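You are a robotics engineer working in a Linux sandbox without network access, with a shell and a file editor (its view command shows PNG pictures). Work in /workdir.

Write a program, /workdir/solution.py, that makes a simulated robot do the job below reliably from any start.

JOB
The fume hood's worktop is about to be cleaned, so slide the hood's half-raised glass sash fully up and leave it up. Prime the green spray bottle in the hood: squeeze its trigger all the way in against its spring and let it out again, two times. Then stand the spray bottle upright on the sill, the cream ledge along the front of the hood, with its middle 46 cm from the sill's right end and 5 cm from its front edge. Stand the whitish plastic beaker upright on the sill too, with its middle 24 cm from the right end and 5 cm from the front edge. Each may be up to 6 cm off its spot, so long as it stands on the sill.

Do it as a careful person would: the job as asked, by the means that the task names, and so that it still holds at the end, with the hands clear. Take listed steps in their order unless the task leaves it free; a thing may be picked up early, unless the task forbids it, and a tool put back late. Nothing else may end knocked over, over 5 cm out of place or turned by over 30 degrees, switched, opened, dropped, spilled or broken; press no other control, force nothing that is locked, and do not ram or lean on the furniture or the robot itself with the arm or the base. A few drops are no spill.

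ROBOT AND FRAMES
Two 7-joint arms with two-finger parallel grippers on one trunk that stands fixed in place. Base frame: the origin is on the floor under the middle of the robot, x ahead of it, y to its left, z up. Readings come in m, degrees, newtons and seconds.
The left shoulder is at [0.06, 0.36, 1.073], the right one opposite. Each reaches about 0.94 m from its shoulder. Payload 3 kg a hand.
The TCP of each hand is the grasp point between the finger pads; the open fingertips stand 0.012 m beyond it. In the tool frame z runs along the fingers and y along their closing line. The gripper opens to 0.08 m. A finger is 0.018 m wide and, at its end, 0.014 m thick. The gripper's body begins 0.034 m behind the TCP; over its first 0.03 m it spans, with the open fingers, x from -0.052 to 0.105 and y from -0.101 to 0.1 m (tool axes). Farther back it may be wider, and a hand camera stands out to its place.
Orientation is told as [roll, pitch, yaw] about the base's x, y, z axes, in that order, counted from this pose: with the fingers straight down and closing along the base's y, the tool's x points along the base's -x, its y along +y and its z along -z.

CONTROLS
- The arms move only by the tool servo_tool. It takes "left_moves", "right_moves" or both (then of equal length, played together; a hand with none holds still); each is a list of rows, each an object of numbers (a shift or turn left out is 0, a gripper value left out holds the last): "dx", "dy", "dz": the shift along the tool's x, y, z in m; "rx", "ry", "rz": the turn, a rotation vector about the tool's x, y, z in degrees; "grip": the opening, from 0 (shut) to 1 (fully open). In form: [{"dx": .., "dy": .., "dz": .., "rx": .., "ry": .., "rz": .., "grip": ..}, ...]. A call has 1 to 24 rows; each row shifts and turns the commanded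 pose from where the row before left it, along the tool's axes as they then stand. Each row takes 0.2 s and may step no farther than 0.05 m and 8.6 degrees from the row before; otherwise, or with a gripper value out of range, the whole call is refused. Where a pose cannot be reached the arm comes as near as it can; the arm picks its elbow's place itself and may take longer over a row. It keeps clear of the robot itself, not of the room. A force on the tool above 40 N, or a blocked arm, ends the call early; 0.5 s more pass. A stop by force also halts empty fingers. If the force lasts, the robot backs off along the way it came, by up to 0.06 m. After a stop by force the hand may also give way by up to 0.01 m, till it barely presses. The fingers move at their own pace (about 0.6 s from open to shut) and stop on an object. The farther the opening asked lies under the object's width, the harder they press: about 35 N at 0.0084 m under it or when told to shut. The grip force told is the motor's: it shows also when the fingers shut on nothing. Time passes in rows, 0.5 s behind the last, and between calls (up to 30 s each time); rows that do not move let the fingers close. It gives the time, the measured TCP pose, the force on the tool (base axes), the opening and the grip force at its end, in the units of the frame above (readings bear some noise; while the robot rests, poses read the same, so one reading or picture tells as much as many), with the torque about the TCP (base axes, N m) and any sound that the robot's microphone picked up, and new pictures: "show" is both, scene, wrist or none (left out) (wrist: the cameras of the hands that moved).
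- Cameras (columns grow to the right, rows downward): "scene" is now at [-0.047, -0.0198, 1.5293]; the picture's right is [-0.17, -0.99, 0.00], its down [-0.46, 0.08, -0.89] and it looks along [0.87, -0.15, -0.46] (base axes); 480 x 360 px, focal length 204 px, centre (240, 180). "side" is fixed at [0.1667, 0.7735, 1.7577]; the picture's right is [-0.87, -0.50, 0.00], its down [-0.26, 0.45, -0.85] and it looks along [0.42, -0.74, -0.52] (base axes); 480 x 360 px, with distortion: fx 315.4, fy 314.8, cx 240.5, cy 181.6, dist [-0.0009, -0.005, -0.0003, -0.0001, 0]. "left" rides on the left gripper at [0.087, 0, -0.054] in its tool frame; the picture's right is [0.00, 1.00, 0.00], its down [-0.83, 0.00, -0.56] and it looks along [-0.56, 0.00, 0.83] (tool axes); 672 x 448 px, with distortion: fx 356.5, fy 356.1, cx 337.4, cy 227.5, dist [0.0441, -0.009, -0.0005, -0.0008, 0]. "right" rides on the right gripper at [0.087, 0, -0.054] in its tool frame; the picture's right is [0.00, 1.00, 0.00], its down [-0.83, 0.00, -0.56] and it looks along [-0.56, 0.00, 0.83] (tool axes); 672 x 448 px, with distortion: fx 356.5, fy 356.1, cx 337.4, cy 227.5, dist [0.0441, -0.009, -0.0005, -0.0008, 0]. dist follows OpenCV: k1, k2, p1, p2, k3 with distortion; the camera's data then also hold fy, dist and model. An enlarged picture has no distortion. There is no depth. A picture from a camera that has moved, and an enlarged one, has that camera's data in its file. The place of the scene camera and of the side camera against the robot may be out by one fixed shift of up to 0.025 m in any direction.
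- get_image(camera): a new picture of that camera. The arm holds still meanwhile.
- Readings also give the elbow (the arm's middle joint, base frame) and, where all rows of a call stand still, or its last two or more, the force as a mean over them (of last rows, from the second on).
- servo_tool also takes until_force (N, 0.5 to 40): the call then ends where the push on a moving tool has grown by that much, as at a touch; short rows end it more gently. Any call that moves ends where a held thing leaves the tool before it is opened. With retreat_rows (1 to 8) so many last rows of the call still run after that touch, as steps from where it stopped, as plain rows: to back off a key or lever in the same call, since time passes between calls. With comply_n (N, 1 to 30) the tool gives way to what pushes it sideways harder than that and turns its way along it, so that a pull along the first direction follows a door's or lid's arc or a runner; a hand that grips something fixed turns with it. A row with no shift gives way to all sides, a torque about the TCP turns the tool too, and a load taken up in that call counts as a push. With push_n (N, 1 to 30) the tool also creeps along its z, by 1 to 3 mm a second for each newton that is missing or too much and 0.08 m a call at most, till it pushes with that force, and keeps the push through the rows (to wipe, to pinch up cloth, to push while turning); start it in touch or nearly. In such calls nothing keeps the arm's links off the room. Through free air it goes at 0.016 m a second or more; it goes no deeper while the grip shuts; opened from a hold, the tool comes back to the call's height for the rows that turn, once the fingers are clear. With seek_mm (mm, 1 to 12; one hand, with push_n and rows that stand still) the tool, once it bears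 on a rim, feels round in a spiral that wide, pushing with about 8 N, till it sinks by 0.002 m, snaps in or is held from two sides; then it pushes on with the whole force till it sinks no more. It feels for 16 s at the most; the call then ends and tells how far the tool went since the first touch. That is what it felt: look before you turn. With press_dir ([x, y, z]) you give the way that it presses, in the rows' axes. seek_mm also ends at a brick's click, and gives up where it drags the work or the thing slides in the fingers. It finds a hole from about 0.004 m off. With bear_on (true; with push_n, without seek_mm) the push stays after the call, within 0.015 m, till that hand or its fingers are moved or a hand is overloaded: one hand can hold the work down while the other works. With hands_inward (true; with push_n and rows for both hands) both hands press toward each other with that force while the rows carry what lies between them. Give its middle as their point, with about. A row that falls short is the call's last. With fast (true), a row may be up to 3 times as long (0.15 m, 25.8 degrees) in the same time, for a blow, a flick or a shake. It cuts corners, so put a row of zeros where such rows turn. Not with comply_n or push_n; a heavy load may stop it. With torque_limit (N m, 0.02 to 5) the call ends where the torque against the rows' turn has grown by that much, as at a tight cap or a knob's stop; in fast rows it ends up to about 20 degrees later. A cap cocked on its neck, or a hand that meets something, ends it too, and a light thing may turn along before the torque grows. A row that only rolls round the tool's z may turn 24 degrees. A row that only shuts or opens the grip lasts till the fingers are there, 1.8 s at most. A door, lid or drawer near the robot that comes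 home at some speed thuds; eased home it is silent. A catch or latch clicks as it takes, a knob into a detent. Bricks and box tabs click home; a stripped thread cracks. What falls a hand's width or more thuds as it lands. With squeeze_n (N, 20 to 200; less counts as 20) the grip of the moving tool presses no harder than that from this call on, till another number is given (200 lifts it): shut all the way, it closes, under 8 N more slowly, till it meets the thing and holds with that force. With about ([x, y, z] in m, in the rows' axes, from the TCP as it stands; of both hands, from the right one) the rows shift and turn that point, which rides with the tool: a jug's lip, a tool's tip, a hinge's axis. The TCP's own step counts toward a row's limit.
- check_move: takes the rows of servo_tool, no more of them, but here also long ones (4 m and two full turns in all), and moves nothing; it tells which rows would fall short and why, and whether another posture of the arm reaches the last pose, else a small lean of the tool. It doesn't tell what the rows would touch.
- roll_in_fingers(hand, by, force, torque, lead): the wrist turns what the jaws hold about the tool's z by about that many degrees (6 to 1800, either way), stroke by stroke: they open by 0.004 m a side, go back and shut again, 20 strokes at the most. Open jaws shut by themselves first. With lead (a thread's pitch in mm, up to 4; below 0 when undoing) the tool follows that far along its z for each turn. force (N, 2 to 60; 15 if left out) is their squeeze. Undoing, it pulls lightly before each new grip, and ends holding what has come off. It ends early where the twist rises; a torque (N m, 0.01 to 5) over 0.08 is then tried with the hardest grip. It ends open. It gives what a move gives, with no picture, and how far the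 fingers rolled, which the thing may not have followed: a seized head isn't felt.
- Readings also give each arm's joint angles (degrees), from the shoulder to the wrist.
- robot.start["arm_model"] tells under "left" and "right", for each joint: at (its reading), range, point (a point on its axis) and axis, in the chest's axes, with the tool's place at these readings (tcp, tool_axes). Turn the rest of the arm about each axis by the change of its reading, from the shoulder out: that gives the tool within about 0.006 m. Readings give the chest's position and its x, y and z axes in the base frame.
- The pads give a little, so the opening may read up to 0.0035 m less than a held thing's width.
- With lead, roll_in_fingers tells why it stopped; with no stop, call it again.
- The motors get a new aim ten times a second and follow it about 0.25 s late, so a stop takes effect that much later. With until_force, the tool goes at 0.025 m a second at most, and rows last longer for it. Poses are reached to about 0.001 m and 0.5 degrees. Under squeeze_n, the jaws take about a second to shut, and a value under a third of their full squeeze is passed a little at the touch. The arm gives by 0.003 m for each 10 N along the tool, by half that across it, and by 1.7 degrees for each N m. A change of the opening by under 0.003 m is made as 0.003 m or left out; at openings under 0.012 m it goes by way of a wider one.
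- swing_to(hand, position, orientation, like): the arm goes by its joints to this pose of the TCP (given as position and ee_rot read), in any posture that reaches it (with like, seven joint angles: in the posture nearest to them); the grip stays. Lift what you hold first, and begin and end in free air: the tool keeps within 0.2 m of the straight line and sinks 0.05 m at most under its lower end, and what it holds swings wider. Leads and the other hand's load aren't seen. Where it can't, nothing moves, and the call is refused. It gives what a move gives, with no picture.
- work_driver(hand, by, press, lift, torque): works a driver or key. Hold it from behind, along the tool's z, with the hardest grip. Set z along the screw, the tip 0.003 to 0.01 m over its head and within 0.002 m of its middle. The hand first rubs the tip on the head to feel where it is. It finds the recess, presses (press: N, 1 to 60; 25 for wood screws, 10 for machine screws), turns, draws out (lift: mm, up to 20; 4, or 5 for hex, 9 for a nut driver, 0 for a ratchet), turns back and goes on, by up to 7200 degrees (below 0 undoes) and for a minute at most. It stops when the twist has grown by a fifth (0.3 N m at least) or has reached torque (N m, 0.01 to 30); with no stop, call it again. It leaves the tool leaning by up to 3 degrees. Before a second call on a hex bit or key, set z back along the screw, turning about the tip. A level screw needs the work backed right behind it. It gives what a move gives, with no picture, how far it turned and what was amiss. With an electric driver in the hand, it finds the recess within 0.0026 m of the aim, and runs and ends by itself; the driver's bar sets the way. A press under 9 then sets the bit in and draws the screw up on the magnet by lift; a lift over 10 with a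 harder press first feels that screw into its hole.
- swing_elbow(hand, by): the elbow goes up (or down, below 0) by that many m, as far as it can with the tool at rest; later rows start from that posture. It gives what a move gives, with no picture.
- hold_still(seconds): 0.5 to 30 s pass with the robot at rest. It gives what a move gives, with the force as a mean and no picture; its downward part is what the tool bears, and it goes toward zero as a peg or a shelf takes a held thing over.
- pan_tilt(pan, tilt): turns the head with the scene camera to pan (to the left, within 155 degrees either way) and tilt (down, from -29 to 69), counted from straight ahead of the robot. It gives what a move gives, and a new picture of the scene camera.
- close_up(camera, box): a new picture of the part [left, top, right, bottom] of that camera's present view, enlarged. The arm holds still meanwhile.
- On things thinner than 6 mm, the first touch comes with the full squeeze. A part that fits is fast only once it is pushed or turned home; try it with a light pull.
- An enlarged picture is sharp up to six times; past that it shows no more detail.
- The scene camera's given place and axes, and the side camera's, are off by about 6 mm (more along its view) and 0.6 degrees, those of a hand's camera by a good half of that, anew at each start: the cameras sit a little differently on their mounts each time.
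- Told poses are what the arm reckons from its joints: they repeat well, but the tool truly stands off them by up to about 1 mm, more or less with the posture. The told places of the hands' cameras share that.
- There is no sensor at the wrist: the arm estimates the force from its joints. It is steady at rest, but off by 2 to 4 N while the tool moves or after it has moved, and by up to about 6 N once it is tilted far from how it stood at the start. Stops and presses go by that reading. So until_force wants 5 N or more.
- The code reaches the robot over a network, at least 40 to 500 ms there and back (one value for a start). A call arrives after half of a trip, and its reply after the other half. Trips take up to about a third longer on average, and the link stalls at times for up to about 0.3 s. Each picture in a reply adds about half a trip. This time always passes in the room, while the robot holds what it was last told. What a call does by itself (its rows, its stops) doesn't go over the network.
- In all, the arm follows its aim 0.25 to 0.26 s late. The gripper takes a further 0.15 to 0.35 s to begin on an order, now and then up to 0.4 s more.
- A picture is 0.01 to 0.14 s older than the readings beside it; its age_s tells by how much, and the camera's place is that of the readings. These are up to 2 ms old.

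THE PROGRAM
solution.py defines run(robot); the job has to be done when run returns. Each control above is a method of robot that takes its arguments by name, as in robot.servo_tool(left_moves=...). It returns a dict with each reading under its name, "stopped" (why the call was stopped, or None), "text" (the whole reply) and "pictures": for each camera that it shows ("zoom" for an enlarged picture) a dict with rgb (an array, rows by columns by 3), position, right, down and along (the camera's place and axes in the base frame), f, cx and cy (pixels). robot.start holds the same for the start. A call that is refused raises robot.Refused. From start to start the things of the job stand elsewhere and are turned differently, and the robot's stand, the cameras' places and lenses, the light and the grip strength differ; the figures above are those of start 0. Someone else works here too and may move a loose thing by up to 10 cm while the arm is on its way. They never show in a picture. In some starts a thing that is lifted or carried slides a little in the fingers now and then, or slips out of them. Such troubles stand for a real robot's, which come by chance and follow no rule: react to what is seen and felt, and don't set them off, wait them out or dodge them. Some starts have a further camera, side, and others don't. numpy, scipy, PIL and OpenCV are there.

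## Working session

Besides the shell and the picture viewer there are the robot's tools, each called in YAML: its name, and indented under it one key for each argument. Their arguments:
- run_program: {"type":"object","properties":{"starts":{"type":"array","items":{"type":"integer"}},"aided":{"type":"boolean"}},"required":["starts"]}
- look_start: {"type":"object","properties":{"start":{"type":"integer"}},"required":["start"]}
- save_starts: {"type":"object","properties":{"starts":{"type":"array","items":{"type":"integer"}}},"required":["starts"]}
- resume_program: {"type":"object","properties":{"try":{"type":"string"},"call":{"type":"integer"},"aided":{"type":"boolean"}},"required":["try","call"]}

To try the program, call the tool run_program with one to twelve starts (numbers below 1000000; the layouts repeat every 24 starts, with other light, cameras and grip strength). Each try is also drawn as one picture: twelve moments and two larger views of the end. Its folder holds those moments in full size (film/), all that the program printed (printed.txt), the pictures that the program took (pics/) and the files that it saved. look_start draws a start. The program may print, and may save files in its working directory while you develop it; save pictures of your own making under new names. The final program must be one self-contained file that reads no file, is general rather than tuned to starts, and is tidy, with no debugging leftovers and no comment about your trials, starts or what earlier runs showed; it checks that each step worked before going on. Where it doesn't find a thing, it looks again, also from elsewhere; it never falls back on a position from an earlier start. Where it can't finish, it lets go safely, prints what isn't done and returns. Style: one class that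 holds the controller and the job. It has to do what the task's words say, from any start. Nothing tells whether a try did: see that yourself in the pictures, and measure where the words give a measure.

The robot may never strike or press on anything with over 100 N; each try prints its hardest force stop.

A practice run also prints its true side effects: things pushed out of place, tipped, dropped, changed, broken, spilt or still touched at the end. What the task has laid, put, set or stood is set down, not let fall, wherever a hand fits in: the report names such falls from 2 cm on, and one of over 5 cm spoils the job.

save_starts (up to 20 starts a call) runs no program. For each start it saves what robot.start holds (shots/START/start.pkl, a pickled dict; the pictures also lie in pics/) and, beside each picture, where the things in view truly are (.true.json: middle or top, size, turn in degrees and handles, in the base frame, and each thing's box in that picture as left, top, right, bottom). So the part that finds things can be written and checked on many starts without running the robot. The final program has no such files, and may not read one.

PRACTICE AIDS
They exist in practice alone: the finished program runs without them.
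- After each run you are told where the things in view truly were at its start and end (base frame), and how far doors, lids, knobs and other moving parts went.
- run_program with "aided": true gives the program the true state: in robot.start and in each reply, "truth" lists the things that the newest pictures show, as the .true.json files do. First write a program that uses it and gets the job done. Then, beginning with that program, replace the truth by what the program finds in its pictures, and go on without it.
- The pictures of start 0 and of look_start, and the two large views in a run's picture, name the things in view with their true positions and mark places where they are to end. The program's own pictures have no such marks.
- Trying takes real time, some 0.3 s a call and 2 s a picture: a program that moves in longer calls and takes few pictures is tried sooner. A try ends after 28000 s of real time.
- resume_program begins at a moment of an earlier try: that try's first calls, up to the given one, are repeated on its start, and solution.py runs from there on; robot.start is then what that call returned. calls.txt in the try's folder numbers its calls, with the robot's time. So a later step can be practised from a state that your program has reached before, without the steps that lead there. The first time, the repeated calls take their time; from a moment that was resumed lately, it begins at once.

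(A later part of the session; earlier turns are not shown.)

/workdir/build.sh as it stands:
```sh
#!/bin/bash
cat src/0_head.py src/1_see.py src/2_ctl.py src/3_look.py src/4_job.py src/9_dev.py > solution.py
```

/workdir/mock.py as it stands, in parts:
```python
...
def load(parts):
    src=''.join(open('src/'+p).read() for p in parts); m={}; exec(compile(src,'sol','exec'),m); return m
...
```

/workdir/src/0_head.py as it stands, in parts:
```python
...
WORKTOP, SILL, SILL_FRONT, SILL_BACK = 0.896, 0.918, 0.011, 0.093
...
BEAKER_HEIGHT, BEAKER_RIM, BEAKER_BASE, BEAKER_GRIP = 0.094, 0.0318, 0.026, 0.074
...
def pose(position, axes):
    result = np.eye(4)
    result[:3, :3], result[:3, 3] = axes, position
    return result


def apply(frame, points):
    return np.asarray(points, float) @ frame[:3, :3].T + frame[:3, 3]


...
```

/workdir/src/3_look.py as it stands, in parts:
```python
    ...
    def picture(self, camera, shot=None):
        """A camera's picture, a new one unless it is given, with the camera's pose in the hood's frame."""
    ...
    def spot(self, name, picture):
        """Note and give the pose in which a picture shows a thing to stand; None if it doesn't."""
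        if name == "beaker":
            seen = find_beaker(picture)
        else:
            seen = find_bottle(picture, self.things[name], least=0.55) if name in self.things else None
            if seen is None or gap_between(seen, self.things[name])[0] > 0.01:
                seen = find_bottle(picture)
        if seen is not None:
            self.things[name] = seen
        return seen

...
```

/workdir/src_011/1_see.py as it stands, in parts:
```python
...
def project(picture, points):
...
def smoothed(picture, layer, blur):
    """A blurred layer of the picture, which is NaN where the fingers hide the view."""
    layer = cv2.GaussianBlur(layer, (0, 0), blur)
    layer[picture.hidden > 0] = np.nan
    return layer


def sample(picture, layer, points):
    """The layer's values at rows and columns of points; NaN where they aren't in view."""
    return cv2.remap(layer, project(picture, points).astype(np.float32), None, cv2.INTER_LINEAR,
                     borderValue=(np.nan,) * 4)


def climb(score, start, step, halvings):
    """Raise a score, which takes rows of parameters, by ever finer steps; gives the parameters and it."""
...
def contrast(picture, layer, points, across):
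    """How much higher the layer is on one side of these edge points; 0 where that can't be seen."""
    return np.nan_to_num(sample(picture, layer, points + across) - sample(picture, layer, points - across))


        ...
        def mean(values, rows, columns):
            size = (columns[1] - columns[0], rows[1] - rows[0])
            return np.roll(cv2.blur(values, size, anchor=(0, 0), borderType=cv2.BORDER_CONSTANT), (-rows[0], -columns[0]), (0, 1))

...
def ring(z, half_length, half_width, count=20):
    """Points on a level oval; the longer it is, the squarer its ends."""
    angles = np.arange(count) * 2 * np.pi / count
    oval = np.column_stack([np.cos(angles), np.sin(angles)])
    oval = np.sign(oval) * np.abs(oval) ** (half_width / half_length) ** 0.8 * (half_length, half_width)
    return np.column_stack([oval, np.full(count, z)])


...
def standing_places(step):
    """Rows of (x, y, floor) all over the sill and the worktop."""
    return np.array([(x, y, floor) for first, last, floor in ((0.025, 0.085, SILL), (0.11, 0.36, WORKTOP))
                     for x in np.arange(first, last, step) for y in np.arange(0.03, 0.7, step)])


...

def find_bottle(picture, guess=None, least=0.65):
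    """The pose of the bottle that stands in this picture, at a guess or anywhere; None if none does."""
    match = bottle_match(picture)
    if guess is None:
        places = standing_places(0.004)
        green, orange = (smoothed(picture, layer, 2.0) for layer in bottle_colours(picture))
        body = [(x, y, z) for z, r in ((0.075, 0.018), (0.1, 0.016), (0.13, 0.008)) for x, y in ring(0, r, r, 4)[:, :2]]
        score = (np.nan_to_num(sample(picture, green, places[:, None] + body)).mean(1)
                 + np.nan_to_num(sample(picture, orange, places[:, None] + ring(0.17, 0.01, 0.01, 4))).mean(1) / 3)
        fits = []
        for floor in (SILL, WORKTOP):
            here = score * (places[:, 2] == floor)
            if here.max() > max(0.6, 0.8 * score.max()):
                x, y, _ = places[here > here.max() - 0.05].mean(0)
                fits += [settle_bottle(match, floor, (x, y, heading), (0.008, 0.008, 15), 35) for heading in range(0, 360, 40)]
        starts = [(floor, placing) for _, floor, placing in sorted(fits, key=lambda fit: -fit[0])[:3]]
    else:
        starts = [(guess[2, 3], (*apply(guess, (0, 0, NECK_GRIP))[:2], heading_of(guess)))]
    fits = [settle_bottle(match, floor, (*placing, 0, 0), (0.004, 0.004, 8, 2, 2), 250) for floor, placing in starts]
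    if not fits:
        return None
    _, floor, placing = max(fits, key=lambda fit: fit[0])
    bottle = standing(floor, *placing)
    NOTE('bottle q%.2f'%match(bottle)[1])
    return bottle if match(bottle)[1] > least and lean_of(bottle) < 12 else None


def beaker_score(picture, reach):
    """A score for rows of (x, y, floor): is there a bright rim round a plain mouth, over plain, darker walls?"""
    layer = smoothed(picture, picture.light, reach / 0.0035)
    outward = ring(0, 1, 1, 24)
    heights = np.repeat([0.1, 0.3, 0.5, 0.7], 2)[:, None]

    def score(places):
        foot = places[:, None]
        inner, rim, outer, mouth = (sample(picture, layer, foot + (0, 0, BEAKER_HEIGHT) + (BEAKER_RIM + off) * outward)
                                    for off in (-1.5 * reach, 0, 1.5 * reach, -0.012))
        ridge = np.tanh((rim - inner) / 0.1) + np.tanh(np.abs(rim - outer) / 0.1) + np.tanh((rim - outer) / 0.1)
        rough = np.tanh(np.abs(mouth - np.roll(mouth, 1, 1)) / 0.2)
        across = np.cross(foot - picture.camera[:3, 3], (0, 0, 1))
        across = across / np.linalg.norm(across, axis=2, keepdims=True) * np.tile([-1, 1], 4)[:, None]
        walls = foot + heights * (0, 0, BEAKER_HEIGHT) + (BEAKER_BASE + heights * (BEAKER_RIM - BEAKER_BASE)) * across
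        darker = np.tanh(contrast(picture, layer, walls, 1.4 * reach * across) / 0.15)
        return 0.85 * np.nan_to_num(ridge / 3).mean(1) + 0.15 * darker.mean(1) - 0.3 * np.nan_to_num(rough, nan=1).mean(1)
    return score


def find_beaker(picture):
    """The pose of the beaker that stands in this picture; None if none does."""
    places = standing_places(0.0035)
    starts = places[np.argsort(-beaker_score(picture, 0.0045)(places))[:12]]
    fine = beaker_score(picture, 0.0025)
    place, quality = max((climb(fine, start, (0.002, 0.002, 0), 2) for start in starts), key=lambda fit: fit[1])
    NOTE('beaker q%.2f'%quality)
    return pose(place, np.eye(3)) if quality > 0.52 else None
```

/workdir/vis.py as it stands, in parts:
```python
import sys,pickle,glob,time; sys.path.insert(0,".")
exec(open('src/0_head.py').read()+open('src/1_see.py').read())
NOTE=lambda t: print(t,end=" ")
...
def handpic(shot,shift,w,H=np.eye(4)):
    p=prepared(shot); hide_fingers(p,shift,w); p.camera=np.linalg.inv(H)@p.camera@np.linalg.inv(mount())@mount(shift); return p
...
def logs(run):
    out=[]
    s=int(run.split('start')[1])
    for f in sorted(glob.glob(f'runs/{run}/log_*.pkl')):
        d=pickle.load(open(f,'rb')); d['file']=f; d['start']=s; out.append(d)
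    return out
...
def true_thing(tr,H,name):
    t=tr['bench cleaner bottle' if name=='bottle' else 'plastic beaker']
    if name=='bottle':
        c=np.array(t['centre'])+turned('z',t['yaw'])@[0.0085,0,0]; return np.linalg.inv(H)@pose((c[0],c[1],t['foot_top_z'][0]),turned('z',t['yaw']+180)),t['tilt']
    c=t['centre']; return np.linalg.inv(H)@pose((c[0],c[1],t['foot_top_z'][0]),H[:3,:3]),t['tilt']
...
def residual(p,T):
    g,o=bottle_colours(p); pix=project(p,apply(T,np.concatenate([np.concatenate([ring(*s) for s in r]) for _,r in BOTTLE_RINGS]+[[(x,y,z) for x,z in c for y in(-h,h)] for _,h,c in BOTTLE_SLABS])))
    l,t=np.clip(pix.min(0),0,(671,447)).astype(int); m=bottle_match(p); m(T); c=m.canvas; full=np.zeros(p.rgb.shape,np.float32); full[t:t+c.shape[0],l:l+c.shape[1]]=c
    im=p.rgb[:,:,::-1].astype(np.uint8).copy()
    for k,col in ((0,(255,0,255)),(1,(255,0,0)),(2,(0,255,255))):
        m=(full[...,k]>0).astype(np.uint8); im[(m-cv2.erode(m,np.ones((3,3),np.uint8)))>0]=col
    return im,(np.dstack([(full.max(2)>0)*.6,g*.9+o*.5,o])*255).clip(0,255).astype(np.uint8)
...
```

View /workdir/tmp/o1.png

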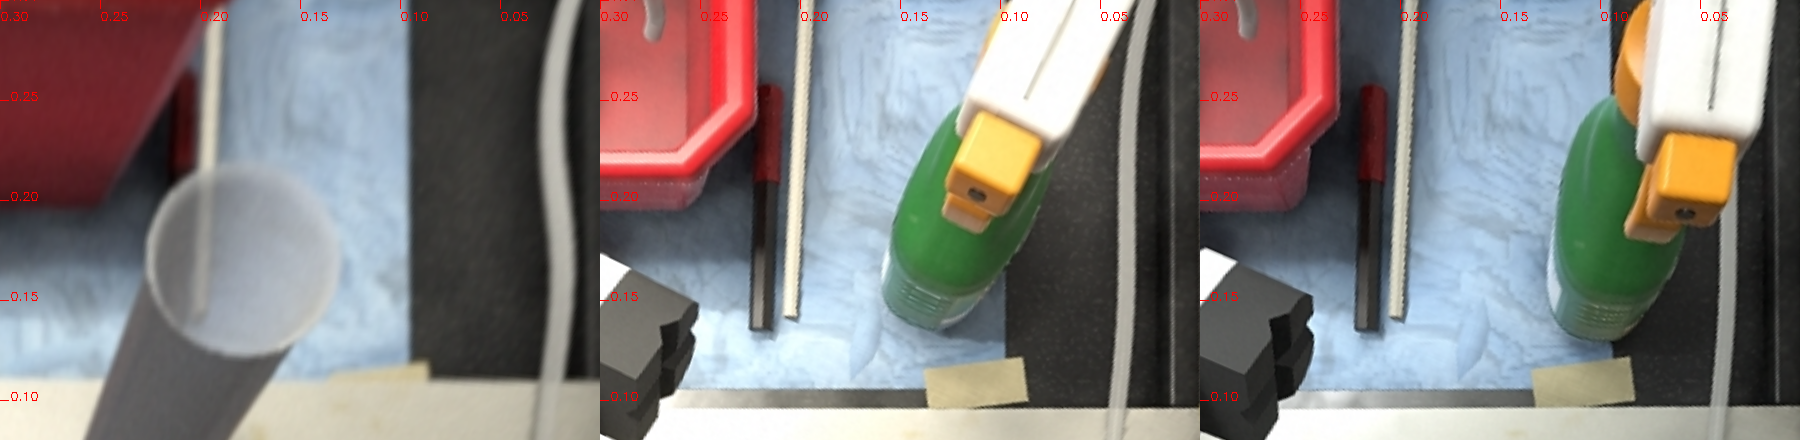

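```bash
cd /workdir && grep -n "bottle: " runs/013_start84/dev.txt | sed -n '5,16p' | cut -c1-140; python3 - <<'E'
import glob,re
for f in sorted(glob.glob('runs/013_*/dev.txt')):
    L=open(f).read().splitlines(); kind=None; cur=None
    for i,l in enumerate(L):
        m=re.search(r'plan (\w+) (\w+)',l)
        if m:
            kind=m.group(2)
            if cur and cur[1]: print(cur[0],' '.join(cur[1]))
            cur=[f[9:16]+' '+kind,[]] if kind in('neck','head','wall') else None
        m=re.search(r'~ (\w+) \[.*\] n=(-?\d+) tilt=(\d+) below=([\d.]+) *(trig=(.*))?',l)
        if m and cur:
            w=re.search(r'w=([\d.]+)',L[i-1]).group(1); h=int(re.search(r' h(-?\d+)',L[i-1]).group(1))
            if not cur[1]: cur[1].append('off%d'%abs((int(m.group(2))-h)%360-180))
            cur[1].append('%.0f/%.0f/t%s%s'%(float(w)*1000,float(m.group(4))*1000,m.group(3),'' if m.group(6) in (None,'-0.0','0.0') else '/TR'+m.group(6)))
    if cur and cur[1]: print(cur[0],' '.join(cur[1]))
E
```

```text
81:       bottle: [0.144 0.127 0.896] n=70 lean=3.1 | true [0.146 0.123 0.896] n=71 tilt=2 err=[ 2. -1. -0.] trig=-0.0
86:       bottle: [0.144 0.127 0.896] n=68 lean=2.4 | true [0.146 0.123 0.896] n=71 tilt=2 err=[ 1.  0. -0.] trig=-0.0
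91:       bottle: [0.153 0.132 0.896] n=73 lean=3.5 | true [0.146 0.123 0.896] n=71 tilt=2 err=[ 5.  2. -0.] trig=-0.0
102:       bottle: [0.149 0.145 0.896] n=73 lean=6.2 | true [0.154 0.13  0.896] n=69 tilt=4 err=[ 1.  5. -1.] trig=-0.0
114:       bottle: [0.157 0.154 0.896] n=74 lean=5.8 | true [0.16  0.14  0.896] n=70 tilt=5 err=[ 3.  5. -1.] trig=-0.0
120:       bottle: [0.162 0.142 0.896] n=64 lean=2.1 | true [0.16  0.14  0.896] n=70 tilt=5 err=[ 6.  0. -0.] trig=-0.0
122:       bottle: [0.153 0.145 0.896] n=65 lean=5.4 | true [0.16  0.14  0.896] n=70 tilt=5 err=[ 3.  1. -0.] trig=-0.0
129:       bottle: [0.16  0.145 0.896] n=75 lean=3.6 | true [0.16  0.14  0.896] n=70 tilt=5 err=[ 6.  1. -0.] trig=-0.0
133:       bottle: [0.155 0.145 0.896] n=64 lean=4.5 | true [0.16  0.14  0.896] n=70 tilt=5 err=[ 3.  1. -0.] trig=-0.0
140:       bottle: [0.158 0.145 0.896] n=73 lean=3.9 | true [0.16  0.14  0.896] n=70 tilt=5 err=[ 5.  1. -0.] trig=-0.0
144:       bottle: [0.155 0.145 0.896] n=64 lean=4.7 | true [0.16  0.14  0.896] n=70 tilt=5 err=[ 3.  1. -0.] trig=-0.0
151:       bottle: [0.159 0.145 0.896] n=74 lean=3.7 | true [0.16  0.14  0.896] n=70 tilt=5 err=[ 5.  1. -0.] trig=-0.0
start73 head off1 24/216/t0 24/216/t0 24/216/t0 24/216/t0 60/216/t0
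start73 neck off55 40/139/t0 40/145/t0 28/146/t1 28/145/t1 28/145/t1 28/145/t1 40/149/t3 40/139/t3 60/139/t5
start74 neck off147 40/139/t0 40/146/t0 28/146/t1 28/146/t1 28/146/t1 28/146/t1 40/146/t0 40/138/t0 60/139/t0
start74 neck off107 40/139/t0 40/146/t0 28/146/t0 27/154/t0 27/154/t0 27/154/t0 27/154/t0 27/154/t0 41/154/t0 41/139/t0 60/139/t0
start74 wall off160 58/79/t3 58/79/t3 58/79/t3 58/79/t3 80/77/t0
start75 head off1 24/215/t0 24/215/t0 24/215/t0 24/215/t0 60/217/t1
start75 neck off55 40/139/t1 40/146/t1 28/146/t1 28/146/t1 28/146/t1 28/146/t1 40/147/t3 40/139/t2 60/139/t2
start75 neck off84 40/139/t2 40/146/t2 28/146/t2 28/146/t2 28/145/t2 28/146/t2 28/145/t2 40/146/t0 40/139/t0 60/139/t0
start75 wall off160 59/80/t4 59/80/t4 59/80/t4 59/80/t4 79/79/t0
start77 neck off124 40/139/t5 40/146/t5 29/146/t4 28/154/t0 28/154/t0 28/154/t0 28/154/t0 40/155/t0 40/138/t0 60/138/t0
start77 neck off110 40/140/t0 40/146/t0 28/146/t0 28/146/t1 28/146/t1 28/146/t1 28/146/t1 40/146/t0 40/139/t0 60/139/t0
start77 wall off160 62/82/t3 62/83/t3 62/82/t3 62/83/t3 80/82/t0
start78 neck off143 41/138/t0 40/145/t0 29/145/t2 29/145/t2 29/146/t2 29/145/t1 40/146/t1 40/140/t0 60/139/t0
start78 neck off107 40/139/t0 40/146/t0 28/146/t1 28/147/t1 28/149/t0 28/150/t0 28/149/t0 40/150/t0 40/139/t0 60/139/t0
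start78 wall off160 58/81/t5 58/81/t5 58/81/t5 58/81/t5 80/80/t0
start80 head off0 24/215/t0 24/214/t0 24/215/t0 24/214/t0 60/219/t3
start80 neck off50 40/140/t4 40/146/t4 29/145/t4 29/146/t2 29/145/t2 29/146/t2 40/147/t2 40/139/t1 60/139/t1
start80 neck off71 40/140/t3 40/147/t3 29/146/t3 28/146/t2 28/146/t2 28/146/t1 28/145/t1 40/146/t1 40/145/t0 60/145/t0
start80 wall off170 60/80/t1 60/79/t1 60/80/t1 60/79/t1 80/78/t0
start82 neck off69 40/139/t0 40/145/t0 28/146/t0 28/145/t0 28/145/t0 28/146/t0 28/145/t0 40/145/t0 40/139/t0 60/139/t0
start82 wall off160 62/82/t3 62/82/t3 62/82/t3 58/79/t2 80/78/t0
start83 neck off70 40/138/t0 40/145/t0 28/145/t0 28/145/t0 28/144/t0 28/145/t0 28/145/t0 40/145/t0 40/139/t0 60/140/t0
start83 wall off160 59/79/t3 59/79/t3 59/79/t3 59/79/t3 80/77/t0
start84 head off1 24/214/t0 24/214/t0 24/214/t0 24/214/t0 60/215/t1
start84 neck off59 40/138/t1 40/146/t1 28/145/t1 28/145/t1 28/145/t1 28/146/t1 40/147/t2 40/139/t2 60/139/t2
start85 neck off110 40/139/t0 40/147/t0 28/147/t1 28/146/t1 28/146/t1 28/147/t1 28/146/t1 40/146/t0 40/140/t0 60/140/t0
start85 wall off160 59/81/t5 59/80/t5 59/81/t5 59/81/t4 80/76/t0
start88 neck off78 40/138/t0 40/145/t0 28/145/t0 28/145/t0 28/150/t0 28/150/t0 28/150/t0 28/150/t0 40/150/t0 40/139/t0 60/139/t0
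start88 wall off160 62/84/t4 62/84/t4 62/84/t4 62/83/t3 80/82/t0
start94 neck off136 40/139/t0 40/145/t0 28/145/t0 28/144/t0 28/145/t0 28/145/t0 40/146/t0 40/138/t0 60/140/t0
start94 neck off107 40/139/t0 40/146/t0 28/146/t0 28/146/t0 28/149/t1 28/150/t0 28/149/t0 40/149/t0 40/139/t0 60/139/t0
start94 wall off170 60/82/t3 60/82/t3 60/82/t3 60/82/t3 80/81/t0
```

```bash
cd /workdir && grep -n "" runs/013_start80/dev.txt | grep -v " PIC" | sed -n '/0.459\|0.46 /,+16p' | cut -c1-200 | head -24; sed -n 5,22p runs/013_start80/dev.txt | cut -c1-150; grep -h "\[30\]" runs/013_*/dev.txt | cut -c1-110
```

```text
147:          ~ bottle [0.051 0.46  0.918] n=84 tilt=1 below=0.146 trig=-0.0
148: 79 t=152.9 servo  3r [0.051 0.455 1.063] h-20 p-0 F=[-2 -1  2] w=0.0402 g=0.7 [8] stopped in row 3 (right hand): the force on the tool changed by as much as was asked; the commanded pose now l 
149:          ~ bottle [0.051 0.461 0.918] n=84 tilt=0 below=0.145 trig=-0.0
150: 80 t=154.3 servo  1r [0.051 0.455 1.063] h-20 p0 F=[-2 -2  1] w=0.0602 g=0.0   
151:          ~ bottle [0.051 0.461 0.918] n=84 tilt=0 below=0.145 trig=-0.0
152: 81 t=156.2 servo  5r [-0.025  0.481  1.062] h-20 p0 F=[-3 -2  1] w=0.0602 g=0.0   
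153: 82 t=157.9 servo  4r [-0.145  0.409  1.164] h-5 p17 F=[-1 -1  0] w=0.0799 g=0.0   
155:       bottle q0.67
156:       bottle: [0.046 0.463 0.918] n=85 lean=1.5 | true [0.051 0.461 0.918] n=84 tilt=0 err=[-2.  1. -0.] trig=-0.0
157:       beaker q0.77
158:       beaker: [0.126 0.32  0.896] n=0 lean=0.0 | true [0.129 0.315 0.896] n=0 tilt=3 err=[-3.  5.  0.]
159: 84 t=160.9 servo  1r [-0.148  0.411  1.165] h-5 p17 F=[-1 -1  1] w=0.0799 g=0.1   
161:       bottle q0.69
162:       bottle: [0.051 0.463 0.918] n=83 lean=0.3 | true [0.051 0.461 0.918] n=84 tilt=0 err=[-0.  1. -0.] trig=-0.0
163:       beaker q0.78
164:       beaker: [0.126 0.32  0.896] n=0 lean=0.0 | true [0.129 0.315 0.896] n=0 tilt=3 err=[-3.  5.  0.]
165:       plan beaker wall
  4 PIC
       handle q0.68 0.97
       handle [0.0122 0.1825 1.2685] err=[ 0. -4.  2.]
  5 t= 10.4 servo  2r [-0.033  0.182  1.269] h-0 p0 F=[-2 -2  0] w=0.0451 g=0.0   
  6 PIC
       handle q0.75 0.98
       handle [0.0138 0.1815 1.268 ] err=[ 2. -5.  1.]
  7 t= 11.7 servo  1r [-0.011  0.181  1.268] h-0 p0 F=[-2 -2  1] w=0.0451 g=0.0   
  8 t= 13.4 servo  1r [0.014 0.181 1.268] h-0 p0 F=[-2 -4  0] w=0.0451 g=0.0 [10]  
  9 t= 15.9 servo  1r [0.014 0.181 1.267] h-0 p0 F=[-5 -4  0] w=0.007 g=28.1 [30]  
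 10 t= 17.1 servo  2r [0.014 0.181 1.277] h-0 p0 F=[ -4  -3 -12] w=0.007 g=27.7   
 11 t= 25.8 servo 23r [0.014 0.181 1.467] h-0 p0 F=[ -5  -3 -14] w=0.007 g=27.8 [12.299999999999999] stopped in row 20 (right hand): the force on the 
 12 t= 27.1 servo  8r [0.014 0.181 1.467] h-0 p0 F=[ -4  -2 -14] w=0.007 g=28.3 [9.799999999999999] stopped in row 3 (right hand): the force on the to
 13 t= 29.4 servo  1r [0.015 0.181 1.466] h-0 p0 F=[-2 -3  0] w=0.0451 g=0.1   
 14 t= 30.6 servo  2r [-0.054  0.182  1.466] h-0 p0 F=[-1 -4  1] w=0.0451 g=0.0   
 15 PIC
       handle q0.74 0.98
       handle [0.013  0.1815 1.4679] err=[ 1. -5.  1.]
  9 t= 16.2 servo  1r [0.013 0.178 1.267] h-0 p0 F=[0 4 2] w=0.007 g=26.7 [30]  
  9 t= 18.6 servo  1r [0.012 0.18  1.267] h0 p0 F=[ 0 -1 -4] w=0.007 g=27.3 [30]  
  9 t= 15.0 servo  1r [0.025 0.178 1.267] h-0 p0 F=[ 1 -2  5] w=0.007 g=39.2 [30]  
  9 t= 15.2 servo  1r [0.016 0.18  1.267] h-0 p0 F=[-1  1 -3] w=0.0072 g=22.8 [30]  
  9 t= 15.9 servo  1r [0.02  0.18  1.267] h-0 p0 F=[-3 -1 -3] w=0.007 g=28.3 [30]  
  9 t= 15.9 servo  1r [0.014 0.181 1.267] h-0 p0 F=[-5 -4  0] w=0.007 g=28.1 [30]  
  9 t= 14.9 servo  1r [0.021 0.177 1.267] h-0 p-0 F=[-6  2  1] w=0.0071 g=32.0 [30]  
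  9 t= 15.3 servo  1r [0.015 0.178 1.267] h-0 p0 F=[-2 -3  4] w=0.007 g=36.8 [30]  
  9 t= 14.7 servo  1r [0.017 0.185 1.267] h0 p0 F=[ 0  0 -1] w=0.007 g=36.3 [30]  
  9 t= 14.3 servo  1r [0.022 0.177 1.267] h-0 p0 F=[-4  1 -4] w=0.007 g=25.8 [30]  
  9 t= 16.1 servo  1r [0.025 0.18  1.267] h0 p0 F=[-2  2 -1] w=0.007 g=39.2 [30]  
  9 t= 13.3 servo  1r [0.022 0.179 1.267] h0 p0 F=[ 2 -3 -2] w=0.007 g=32.1 [30]  
```

```bash
cd /workdir && python3 - <<'E'
import glob,re,collections
D=collections.defaultdict(list)
for f in sorted(glob.glob('runs/01[13]_*/dev.txt')):
    L=open(f).read().splitlines(); pose=None
    for i,l in enumerate(L):
        m=re.search(r'servo +\d+r \[ ?(-?[\d.]+) .*? p(-?\d+) ',l)
        if m: pose=(float(m.group(1)),int(m.group(2)))
        m=re.search(r'(bottle|beaker) q(-?[\d.]+)',l)
        if m and '_start70' not in f:
            t=re.search(r'true \[ ?(-?[\d.]+) +(-?[\d.]+) +([\d.]+)',L[i+1]); 
            D[m.group(1),'far' if pose[0]<-0.07 else 'in' if pose[0]>0.13 else 'near',pose[1]//10*10,'sill' if float(t.group(3))>0.91 else 'top'].append(float(m.group(2)))
import numpy as np
for k,v in sorted(D.items()): print(k,len(v),np.percentile(v,[0,5,25,50,100]).round(2))
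E
```

```text
('beaker', 'far', 10, 'sill') 35 [0.5  0.52 0.54 0.56 0.68]
('beaker', 'far', 10, 'top') 161 [0.52 0.7  0.74 0.76 0.81]
('beaker', 'near', 20, 'top') 2 [0.71 0.71 0.72 0.72 0.74]
('beaker', 'near', 30, 'top') 17 [0.68 0.7  0.72 0.73 0.78]
('bottle', 'far', 10, 'sill') 77 [0.56 0.6  0.63 0.66 0.84]
('bottle', 'far', 10, 'top') 128 [0.72 0.78 0.82 0.86 0.92]
('bottle', 'in', 0, 'top') 57 [0.26 0.38 0.48 0.59 0.84]
('bottle', 'near', 0, 'top') 108 [0.51 0.82 0.86 0.88 0.95]
('bottle', 'near', 10, 'top') 4 [0.77 0.78 0.81 0.82 0.85]
('bottle', 'near', 20, 'top') 2 [0.81 0.81 0.82 0.84 0.87]
('bottle', 'near', 30, 'top') 184 [0.19 0.26 0.31 0.36 0.65]
('bottle', 'near', 60, 'top') 4 [0.79 0.79 0.81 0.86 0.9 ]
```

```bash
cd /workdir && cat > tmp/h2.py <<'E'
exec(open('vis.py').read())
ims=[]
for run in ('013_start80','013_start74','013_start88','013_start94'):
    d=logs(run)[-1]
    p=handpic(d['pic'],d['shift']['right'],d['reading']['right_width'],d['hood'])
    r=find_bottle(p,d['things']['bottle'],least=0); find_beaker(p); print()
    a,b=residual(p,r); a[:,560:]=b[:,120:232] ; ims.append(a)
cv2.imwrite('tmp/h1.png',np.vstack([np.hstack(ims[:2]),np.hstack(ims[2:])]))
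E
python3 tmp/h2.py
```

```text
bottle q0.76 beaker q0.55 
bottle q0.65 beaker q0.59 
bottle q0.72 beaker q0.53 
bottle q0.68 beaker q0.56 
```

View /workdir/tmp/h1.png

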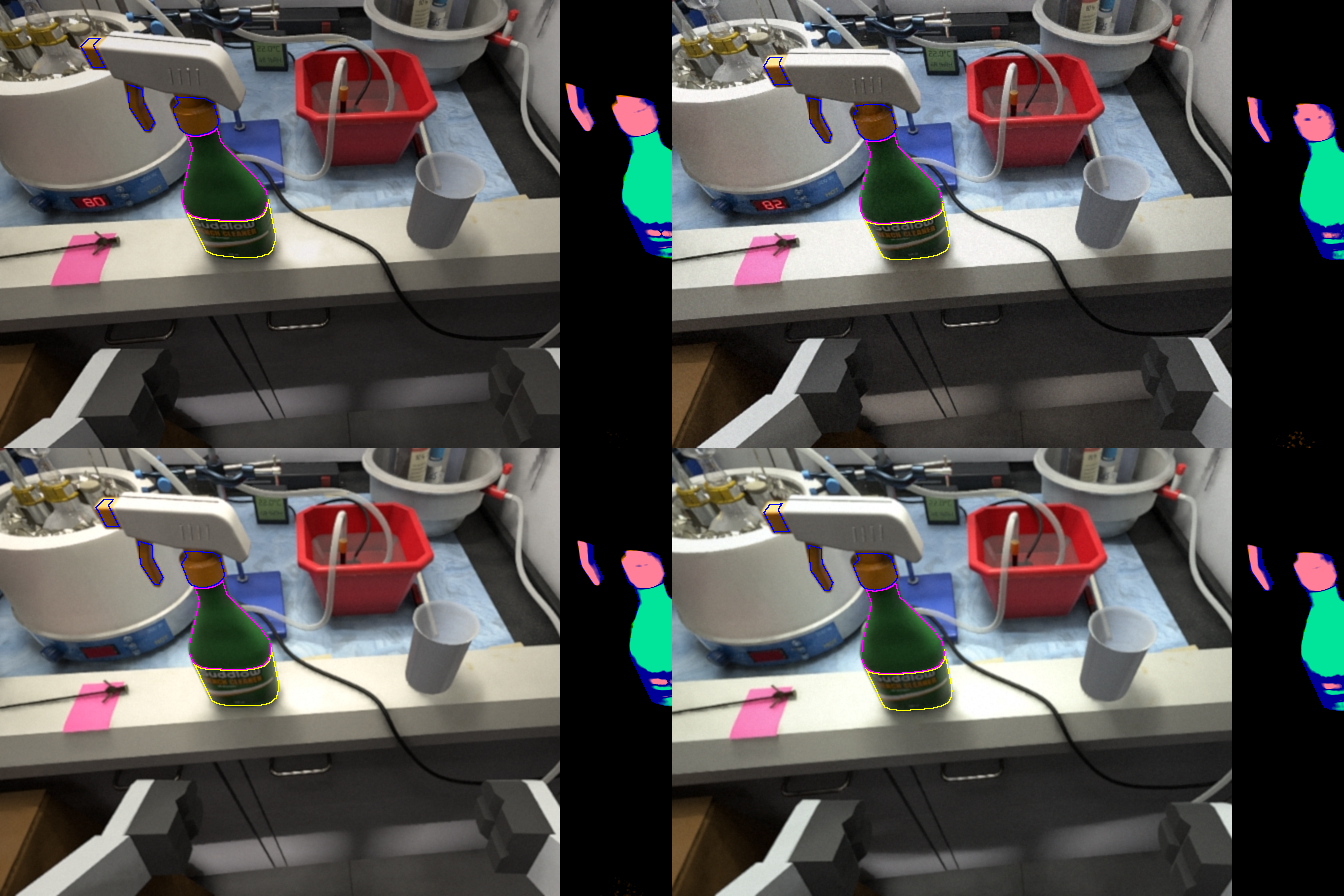

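```bash
cd /workdir && cat > tmp/bk.py <<'E'
exec(open('vis.py').read())
NOTE=lambda t:None
import sys
def feats(picture, reach):
    layer = smoothed(picture, picture.light, reach / 0.0035)
    outward = ring(0, 1, 1, 24)
    heights = np.repeat([0.1, 0.3, 0.5, 0.7], 2)[:, None]
    def score(places):
        foot = places[:, None]
        inner, rim, outer, mouth = (sample(picture, layer, foot + (0, 0, BEAKER_HEIGHT) + (BEAKER_RIM + off) * outward) for off in (-1.5 * reach, 0, 1.5 * reach, -0.012))
        rough = np.tanh(np.abs(mouth - np.roll(mouth, 1, 1)) / 0.2)
        toward = (picture.camera[:3,3]-foot)*[1,1,0]; toward/=np.linalg.norm(toward,axis=2,keepdims=True)
        side = np.cross(toward, (0, 0, 1))
        across = side * np.tile([-1, 1], 4)[:, None]
        walls = foot + heights * (0, 0, BEAKER_HEIGHT) + (BEAKER_BASE + heights * (BEAKER_RIM - BEAKER_BASE)) * across
        c=contrast(picture, layer, walls, 1.4 * reach * across)
        a=np.radians([-50,-25,0,25,50])[:,None]; d=np.cos(a)*toward+np.sin(a)*side
        cf=contrast(picture,layer,foot+BEAKER_BASE*d,1.4*reach*d)
        face=sample(picture,layer,foot+np.concatenate([(0,0,h*BEAKER_HEIGHT)+(BEAKER_BASE+h*(BEAKER_RIM-BEAKER_BASE))*d for h in (.25,.5,.75)],1)).reshape(len(places),3,5)
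        fr=np.tanh(np.abs(np.diff(face,axis=1))/0.2).reshape(len(places),-1)
        m=lambda v,n=0: np.nan_to_num(v,nan=n).mean(1)
        return np.column_stack([m(np.tanh((rim-inner)/.1)),m(np.tanh(np.abs(rim-outer)/.1)),m(np.tanh((rim-outer)/.1)),m(rough,1),m(np.tanh(c/.15)),m(np.tanh(np.abs(c)/.15)),m(np.tanh(cf/.15)),m(fr,.5)])
    return score
out=[]
runs=sorted(glob.glob('runs/01[13]_start*'))[int(sys.argv[1])::2]
for run in runs:
    seen=set()
    for d in logs(run[5:]):
        if 'plastic beaker' not in d['truth'] or not d['things']: continue
        T,tilt=true_thing(d['truth'],d['hood'],'beaker')
        p=handpic(d['pic'],d['shift']['right'],d['reading']['right_width'],d['hood'])
        key=tuple((p.camera[:3,3]/0.03).round())+tuple((T[:3,3]/0.02).round())
        if key in seen: continue
        seen.add(key)
        px=project(p,apply(T,[(0,0,0),(0,0,.094)])); inview=(px>30).all() and (px[:,0]<640).all() and (px[:,1]<330).all() and tilt<10
        places=standing_places(0.0035); co=beaker_score(p,0.0045)(places); 
        near=np.linalg.norm(places[:,:2]-T[:2,3],axis=1)
        fine=beaker_score(p,0.0025); F=feats(p,0.0025)
        rank=int((co>co[(near<0.01)].max()).sum()) if (near<0.01).any() else -1
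        false=[]; 
        for i in np.argsort(-co)[:400]:
            if near[i]>0.015 and all(np.linalg.norm(places[i]-q)>0.012 for q in false): false.append(places[i])
            if len(false)==8: break
        fl=np.array([climb(fine,s,(0.002,0.002,0),2)[0] for s in false]); fl=fl[(np.linalg.norm(fl[:,:2]-T[:2,3],axis=1)>0.015)|(abs(fl[:,2]-T[2,3])>.01)]
        tp=climb(fine,[*T[:2,3],SILL if T[2,3]>.91 else WORKTOP],(0.002,0.002,0),2)[0]
        out.append(dict(f=d['file'],inview=inview,sill=T[2,3]>.91,rank=rank,true=F(tp[None])[0],false=F(fl),fpos=fl,T=T[:3,3]))
pickle.dump(out,open(f'tmp/bk{sys.argv[1]}.pkl','wb'))
E
(OMP_NUM_THREADS=1 python3 tmp/bk.py 0 & OMP_NUM_THREADS=1 python3 tmp/bk.py 1; wait)
cat > tmp/bk2.py <<'E'
import pickle,numpy as np
np.set_printoptions(suppress=True,precision=2,linewidth=200)
D=pickle.load(open('tmp/bk0.pkl','rb'))+pickle.load(open('tmp/bk1.pkl','rb'))
for name,S in(('top',[d for d in D if d['inview'] and not d['sill']]),('sill',[d for d in D if d['inview'] and d['sill']])):
    X=np.array([d['true'] for d in S]); print(name,len(S),X.mean(0),X.min(0),X.max(0),'rank max',max(d['rank'] for d in S))
Fa=np.concatenate([d['false'] for d in D]); print('false',len(Fa),Fa.mean(0),Fa.std(0))
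def ev(w):
    w=np.array(w); 
    for s in (0,1): print('  true',np.percentile([d['true']@w for d in D if d['inview'] and d['sill']==s],[0,2,10,50]),end='')
    print('  false',np.percentile([(d['false']@w).max() for d in D],[50,90,98,100]), 'margin',np.percentile([d['true']@w-(d['false']@w).max() for d in D if d['inview']],[0,2,10]))
ev([.283,.283,.283,-.3,.15,0,0,0])
ev([.25,.2,.15,-.3,.25,0,.15,-.2])
ev([.3,.2,.1,-.3,.25,0,.15,-.3])
ev([.3,.2,.1,-.2,.3,0,.2,-.3])
ev([.3,.2,.1,-.3,.3,0,.1,0])
E
python3 tmp/bk2.py
```

```text
top 65 [0.86 0.9  0.85 0.15 0.28 0.75 0.74 0.15] [ 0.54  0.78  0.55  0.12 -0.02  0.57  0.37  0.06] [0.97 1.   1.   0.23 0.63 0.95 0.96 0.25] rank max 1
sill 21 [0.52 0.65 0.55 0.21 0.98 0.99 1.   0.07] [0.33 0.57 0.42 0.13 0.74 0.98 0.99 0.03] [0.65 0.73 0.72 0.25 1.   1.   1.   0.14] rank max 0
false 1563 [0.31 0.6  0.09 0.25 0.39 0.59 0.09 0.61] [0.22 0.12 0.2  0.12 0.27 0.19 0.31 0.18]
  true [0.52 0.59 0.69 0.75]  true [0.5  0.5  0.53 0.56]  false [0.34 0.4  0.43 0.47] margin [0.08 0.12 0.18]
  true [0.4  0.44 0.58 0.64]  true [0.58 0.6  0.63 0.67]  false [0.24 0.37 0.41 0.45] margin [0.11 0.13 0.21]
  true [0.38 0.41 0.56 0.63]  true [0.58 0.59 0.61 0.65]  false [0.21 0.36 0.39 0.43] margin [0.1  0.16 0.22]
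  true [0.42 0.45 0.61 0.69]  true [0.68 0.7  0.73 0.77]  false [0.29 0.45 0.51 0.54] margin [0.05 0.11 0.18]
  true [0.4  0.43 0.57 0.65]  true [0.58 0.6  0.63 0.68]  false [0.38 0.57 0.6  0.63] margin [-0.1  -0.07  0.01]
```

```bash
cd /workdir && cat >> tmp/bk2.py <<'E'
from scipy.optimize import minimize
X=np.array([d['true'] for d in D if d['inview']])
print('---')
for lam in (1e-2,1e-3):
    def loss(p): 
        w,b=p[:-1],p[-1]; return np.logaddexp(0,-(X@w+b)).mean()+5*np.logaddexp(0,Fa@w+b).mean()+lam*w@w
    p=minimize(loss,np.zeros(9)).x; w=p[:-1]/np.clip(p[:-1],0,None).sum(); print(w); ev(w)
ev([.2,.15,.2,-.2,0,.2,.25,-.4])
ev([.25,.2,.2,-.3,0,.15,.2,-.3])
ev([.2,.2,.2,-.3,0,.2,.2,-.3])
w=np.array([.2,.2,.2,-.3,0,.2,.2,-.3])
for d in sorted([d for d in D if d['inview']],key=lambda d:d['true']@w)[:4]: print(d['f'],d['true'])
for d in sorted(D,key=lambda d:-(d['false']@w).max())[:4]: i=(d['false']@w).argmax(); print(d['f'],d['false'][i],d['fpos'][i],d['T'])
E
python3 tmp/bk2.py | sed -n '/---/,$p'
```

```text
---
[ 0.2   0.09  0.32 -0.05  0.04  0.11  0.24 -0.23]
  true [0.55 0.59 0.69 0.77]  true [0.65 0.65 0.66 0.7 ]  false [0.22 0.31 0.35 0.36] margin [0.29 0.36 0.4 ]
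[ 0.21  0.09  0.34 -0.06  0.04  0.13  0.2  -0.24]
  true [0.55 0.59 0.69 0.77]  true [0.63 0.64 0.65 0.69]  false [0.21 0.28 0.32 0.33] margin [0.33 0.37 0.41]
  true [0.52 0.59 0.65 0.73]  true [0.64 0.65 0.66 0.69]  false [0.17 0.29 0.32 0.35] margin [0.32 0.39 0.41]
  true [0.56 0.59 0.67 0.75]  true [0.58 0.59 0.6  0.63]  false [0.19 0.29 0.33 0.35] margin [0.33 0.34 0.38]
  true [0.55 0.6  0.67 0.74]  true [0.61 0.62 0.63 0.66]  false [0.2  0.31 0.34 0.36] margin [0.34 0.34 0.38]
runs/011_start67/log_019.pkl [0.87 0.85 0.55 0.21 0.18 0.78 0.37 0.23]
runs/011_start63/log_063.pkl [0.54 0.78 0.69 0.16 0.03 0.88 0.49 0.13]
runs/013_start78/log_085.pkl [0.49 0.61 0.53 0.25 1.   1.   1.   0.14]
runs/013_start94/log_086.pkl [0.48 0.57 0.42 0.15 0.99 0.99 1.   0.06]
runs/013_start80/log_083.pkl [ 0.56  0.68 -0.11  0.2   0.93  0.93  0.97  0.62] [0.05 0.46 0.92] [0.13 0.31 0.9 ]
runs/013_start84/log_045.pkl [0.63 0.66 0.02 0.17 0.29 0.77 0.72 0.53] [0.13 0.12 0.9 ] [0.13 0.32 0.9 ]
runs/011_start60/log_024.pkl [ 0.62  0.81 -0.28  0.21  0.44  0.69  0.48  0.18] [0.31 0.25 0.9 ] [0.13 0.32 0.9 ]
runs/013_start80/log_085.pkl [ 0.54  0.67 -0.09  0.19  0.91  0.91  0.86  0.59] [0.05 0.46 0.92] [0.13 0.31 0.9 ]
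```

```bash
cd /workdir && python3 - <<'E'
s=open('src/1_see.py').read()
a=s.index('def beaker_score'); b=s.index('def find_beaker')
s=s[:a]+'''def beaker_score(picture, reach):
    """A score for rows of (x, y, floor): is there a bright rim round a plain mouth, over plain walls?"""
    layer = smoothed(picture, picture.light, reach / 0.0035)
    outward = ring(0, 1, 1, 24)

    def mean(values, scale, unseen=0):
        return np.nan_to_num(np.tanh(values / scale), nan=unseen).mean(1)

    def score(places):
        foot = places[:, None]
        toward = np.arctan2(*(picture.camera[:2, 3] - places[:, :2]).T[::-1])[:, None]

        def wall(heights, angles):
            heights, angles = np.repeat(heights, len(angles))[:, None], toward + np.radians(np.tile(angles, len(heights)))
            across = np.dstack([np.cos(angles), np.sin(angles), 0 * angles])
            radii = BEAKER_BASE + heights * (BEAKER_RIM - BEAKER_BASE)
            return foot + heights * (0, 0, BEAKER_HEIGHT) + radii * across, 1.4 * reach * across

        inner, rim, outer, mouth = (sample(picture, layer, foot + (0, 0, BEAKER_HEIGHT) + (BEAKER_RIM + off) * outward)
                                    for off in (-1.5 * reach, 0, 1.5 * reach, -0.012))
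        sides = contrast(picture, layer, *wall((0.1, 0.3, 0.5, 0.7), (-90, 90)))
        base = contrast(picture, layer, *wall((0,), (-50, -25, 0, 25, 50)))
        face = sample(picture, layer, wall((0.25, 0.5, 0.75), (-50, -25, 0, 25, 50))[0])
        outline = (mean(rim - inner, 0.1) + mean(rim - outer, 0.1) + mean(abs(rim - outer), 0.1)
                   + mean(abs(sides), 0.15) + mean(base, 0.15))
        rough = mean(abs(mouth - np.roll(mouth, 1, 1)), 0.2, 1) + mean(abs(face[:, 5:] - face[:, :-5]), 0.2, 0.5)
        return 0.2 * outline - 0.3 * rough
    return score


'''+s[b:]
s=s.replace('if quality > 0.52 else None','if quality > 0.46 else None').replace('least=0.65','least=0.48')
open('src/1_see.py','w').write(s)
s=open('src/3_look.py').read().replace(', least=0.55)',')'); open('src/3_look.py','w').write(s)
E
cat > tmp/bk3.py <<'E'
exec(open('vis.py').read())
Q=[]; NOTE=lambda t:Q.append(float(t.split('q')[1]))
D=pickle.load(open(f'tmp/bk{sys.argv[1]}.pkl','rb')); R=[]
t=time.process_time()
for k in D:
    d=pickle.load(open(k['f'],'rb')); p=handpic(d['pic'],d['shift']['right'],d['reading']['right_width'],d['hood'])
    r=find_beaker(p); e=np.full(3,np.nan) if r is None else (r[:3,3]-k['T'])*1000
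    R.append((k['inview'],k['sill'],Q[-1],*e))
    if (r is None and k['inview']) or np.abs(e).max()>7: print(k['f'],k['inview'],Q[-1],e.round())
R=np.array(R,float); print('cpu',(time.process_time()-t)/len(D))
for s in (0,1):
    S=R[(R[:,0]==1)&(R[:,1]==s)]; print(s,len(S),S[:,2].min(),np.nanmean(S[:,3:5],0).round(1),np.nanstd(S[:,3:5],0).round(1))
print('not in view',np.sort(R[(R[:,0]==0)&np.isnan(R[:,3]),2])[-6:])
E
(OMP_NUM_THREADS=1 python3 tmp/bk3.py 0 & OMP_NUM_THREADS=1 python3 tmp/bk3.py 1; wait)
```

```text
cpu 1.2446166298958332
0 31 0.55 [-1.8  2. ] [1.4 1.5]
1 12 0.63 [-2.3  1.9] [1.1 1.4]
not in view [0.32 0.33 0.34 0.34 0.35 0.37]
runs/013_start88/log_057.pkl True 0.77 [-5.  8. -0.]
cpu 1.23848906346
0 34 0.65 [-2.1  3.1] [2.  1.5]
1 9 0.61 [-2.5  3.2] [2.3 1.8]
not in view [0.33 0.35 0.35 0.35 0.35 0.39]
```

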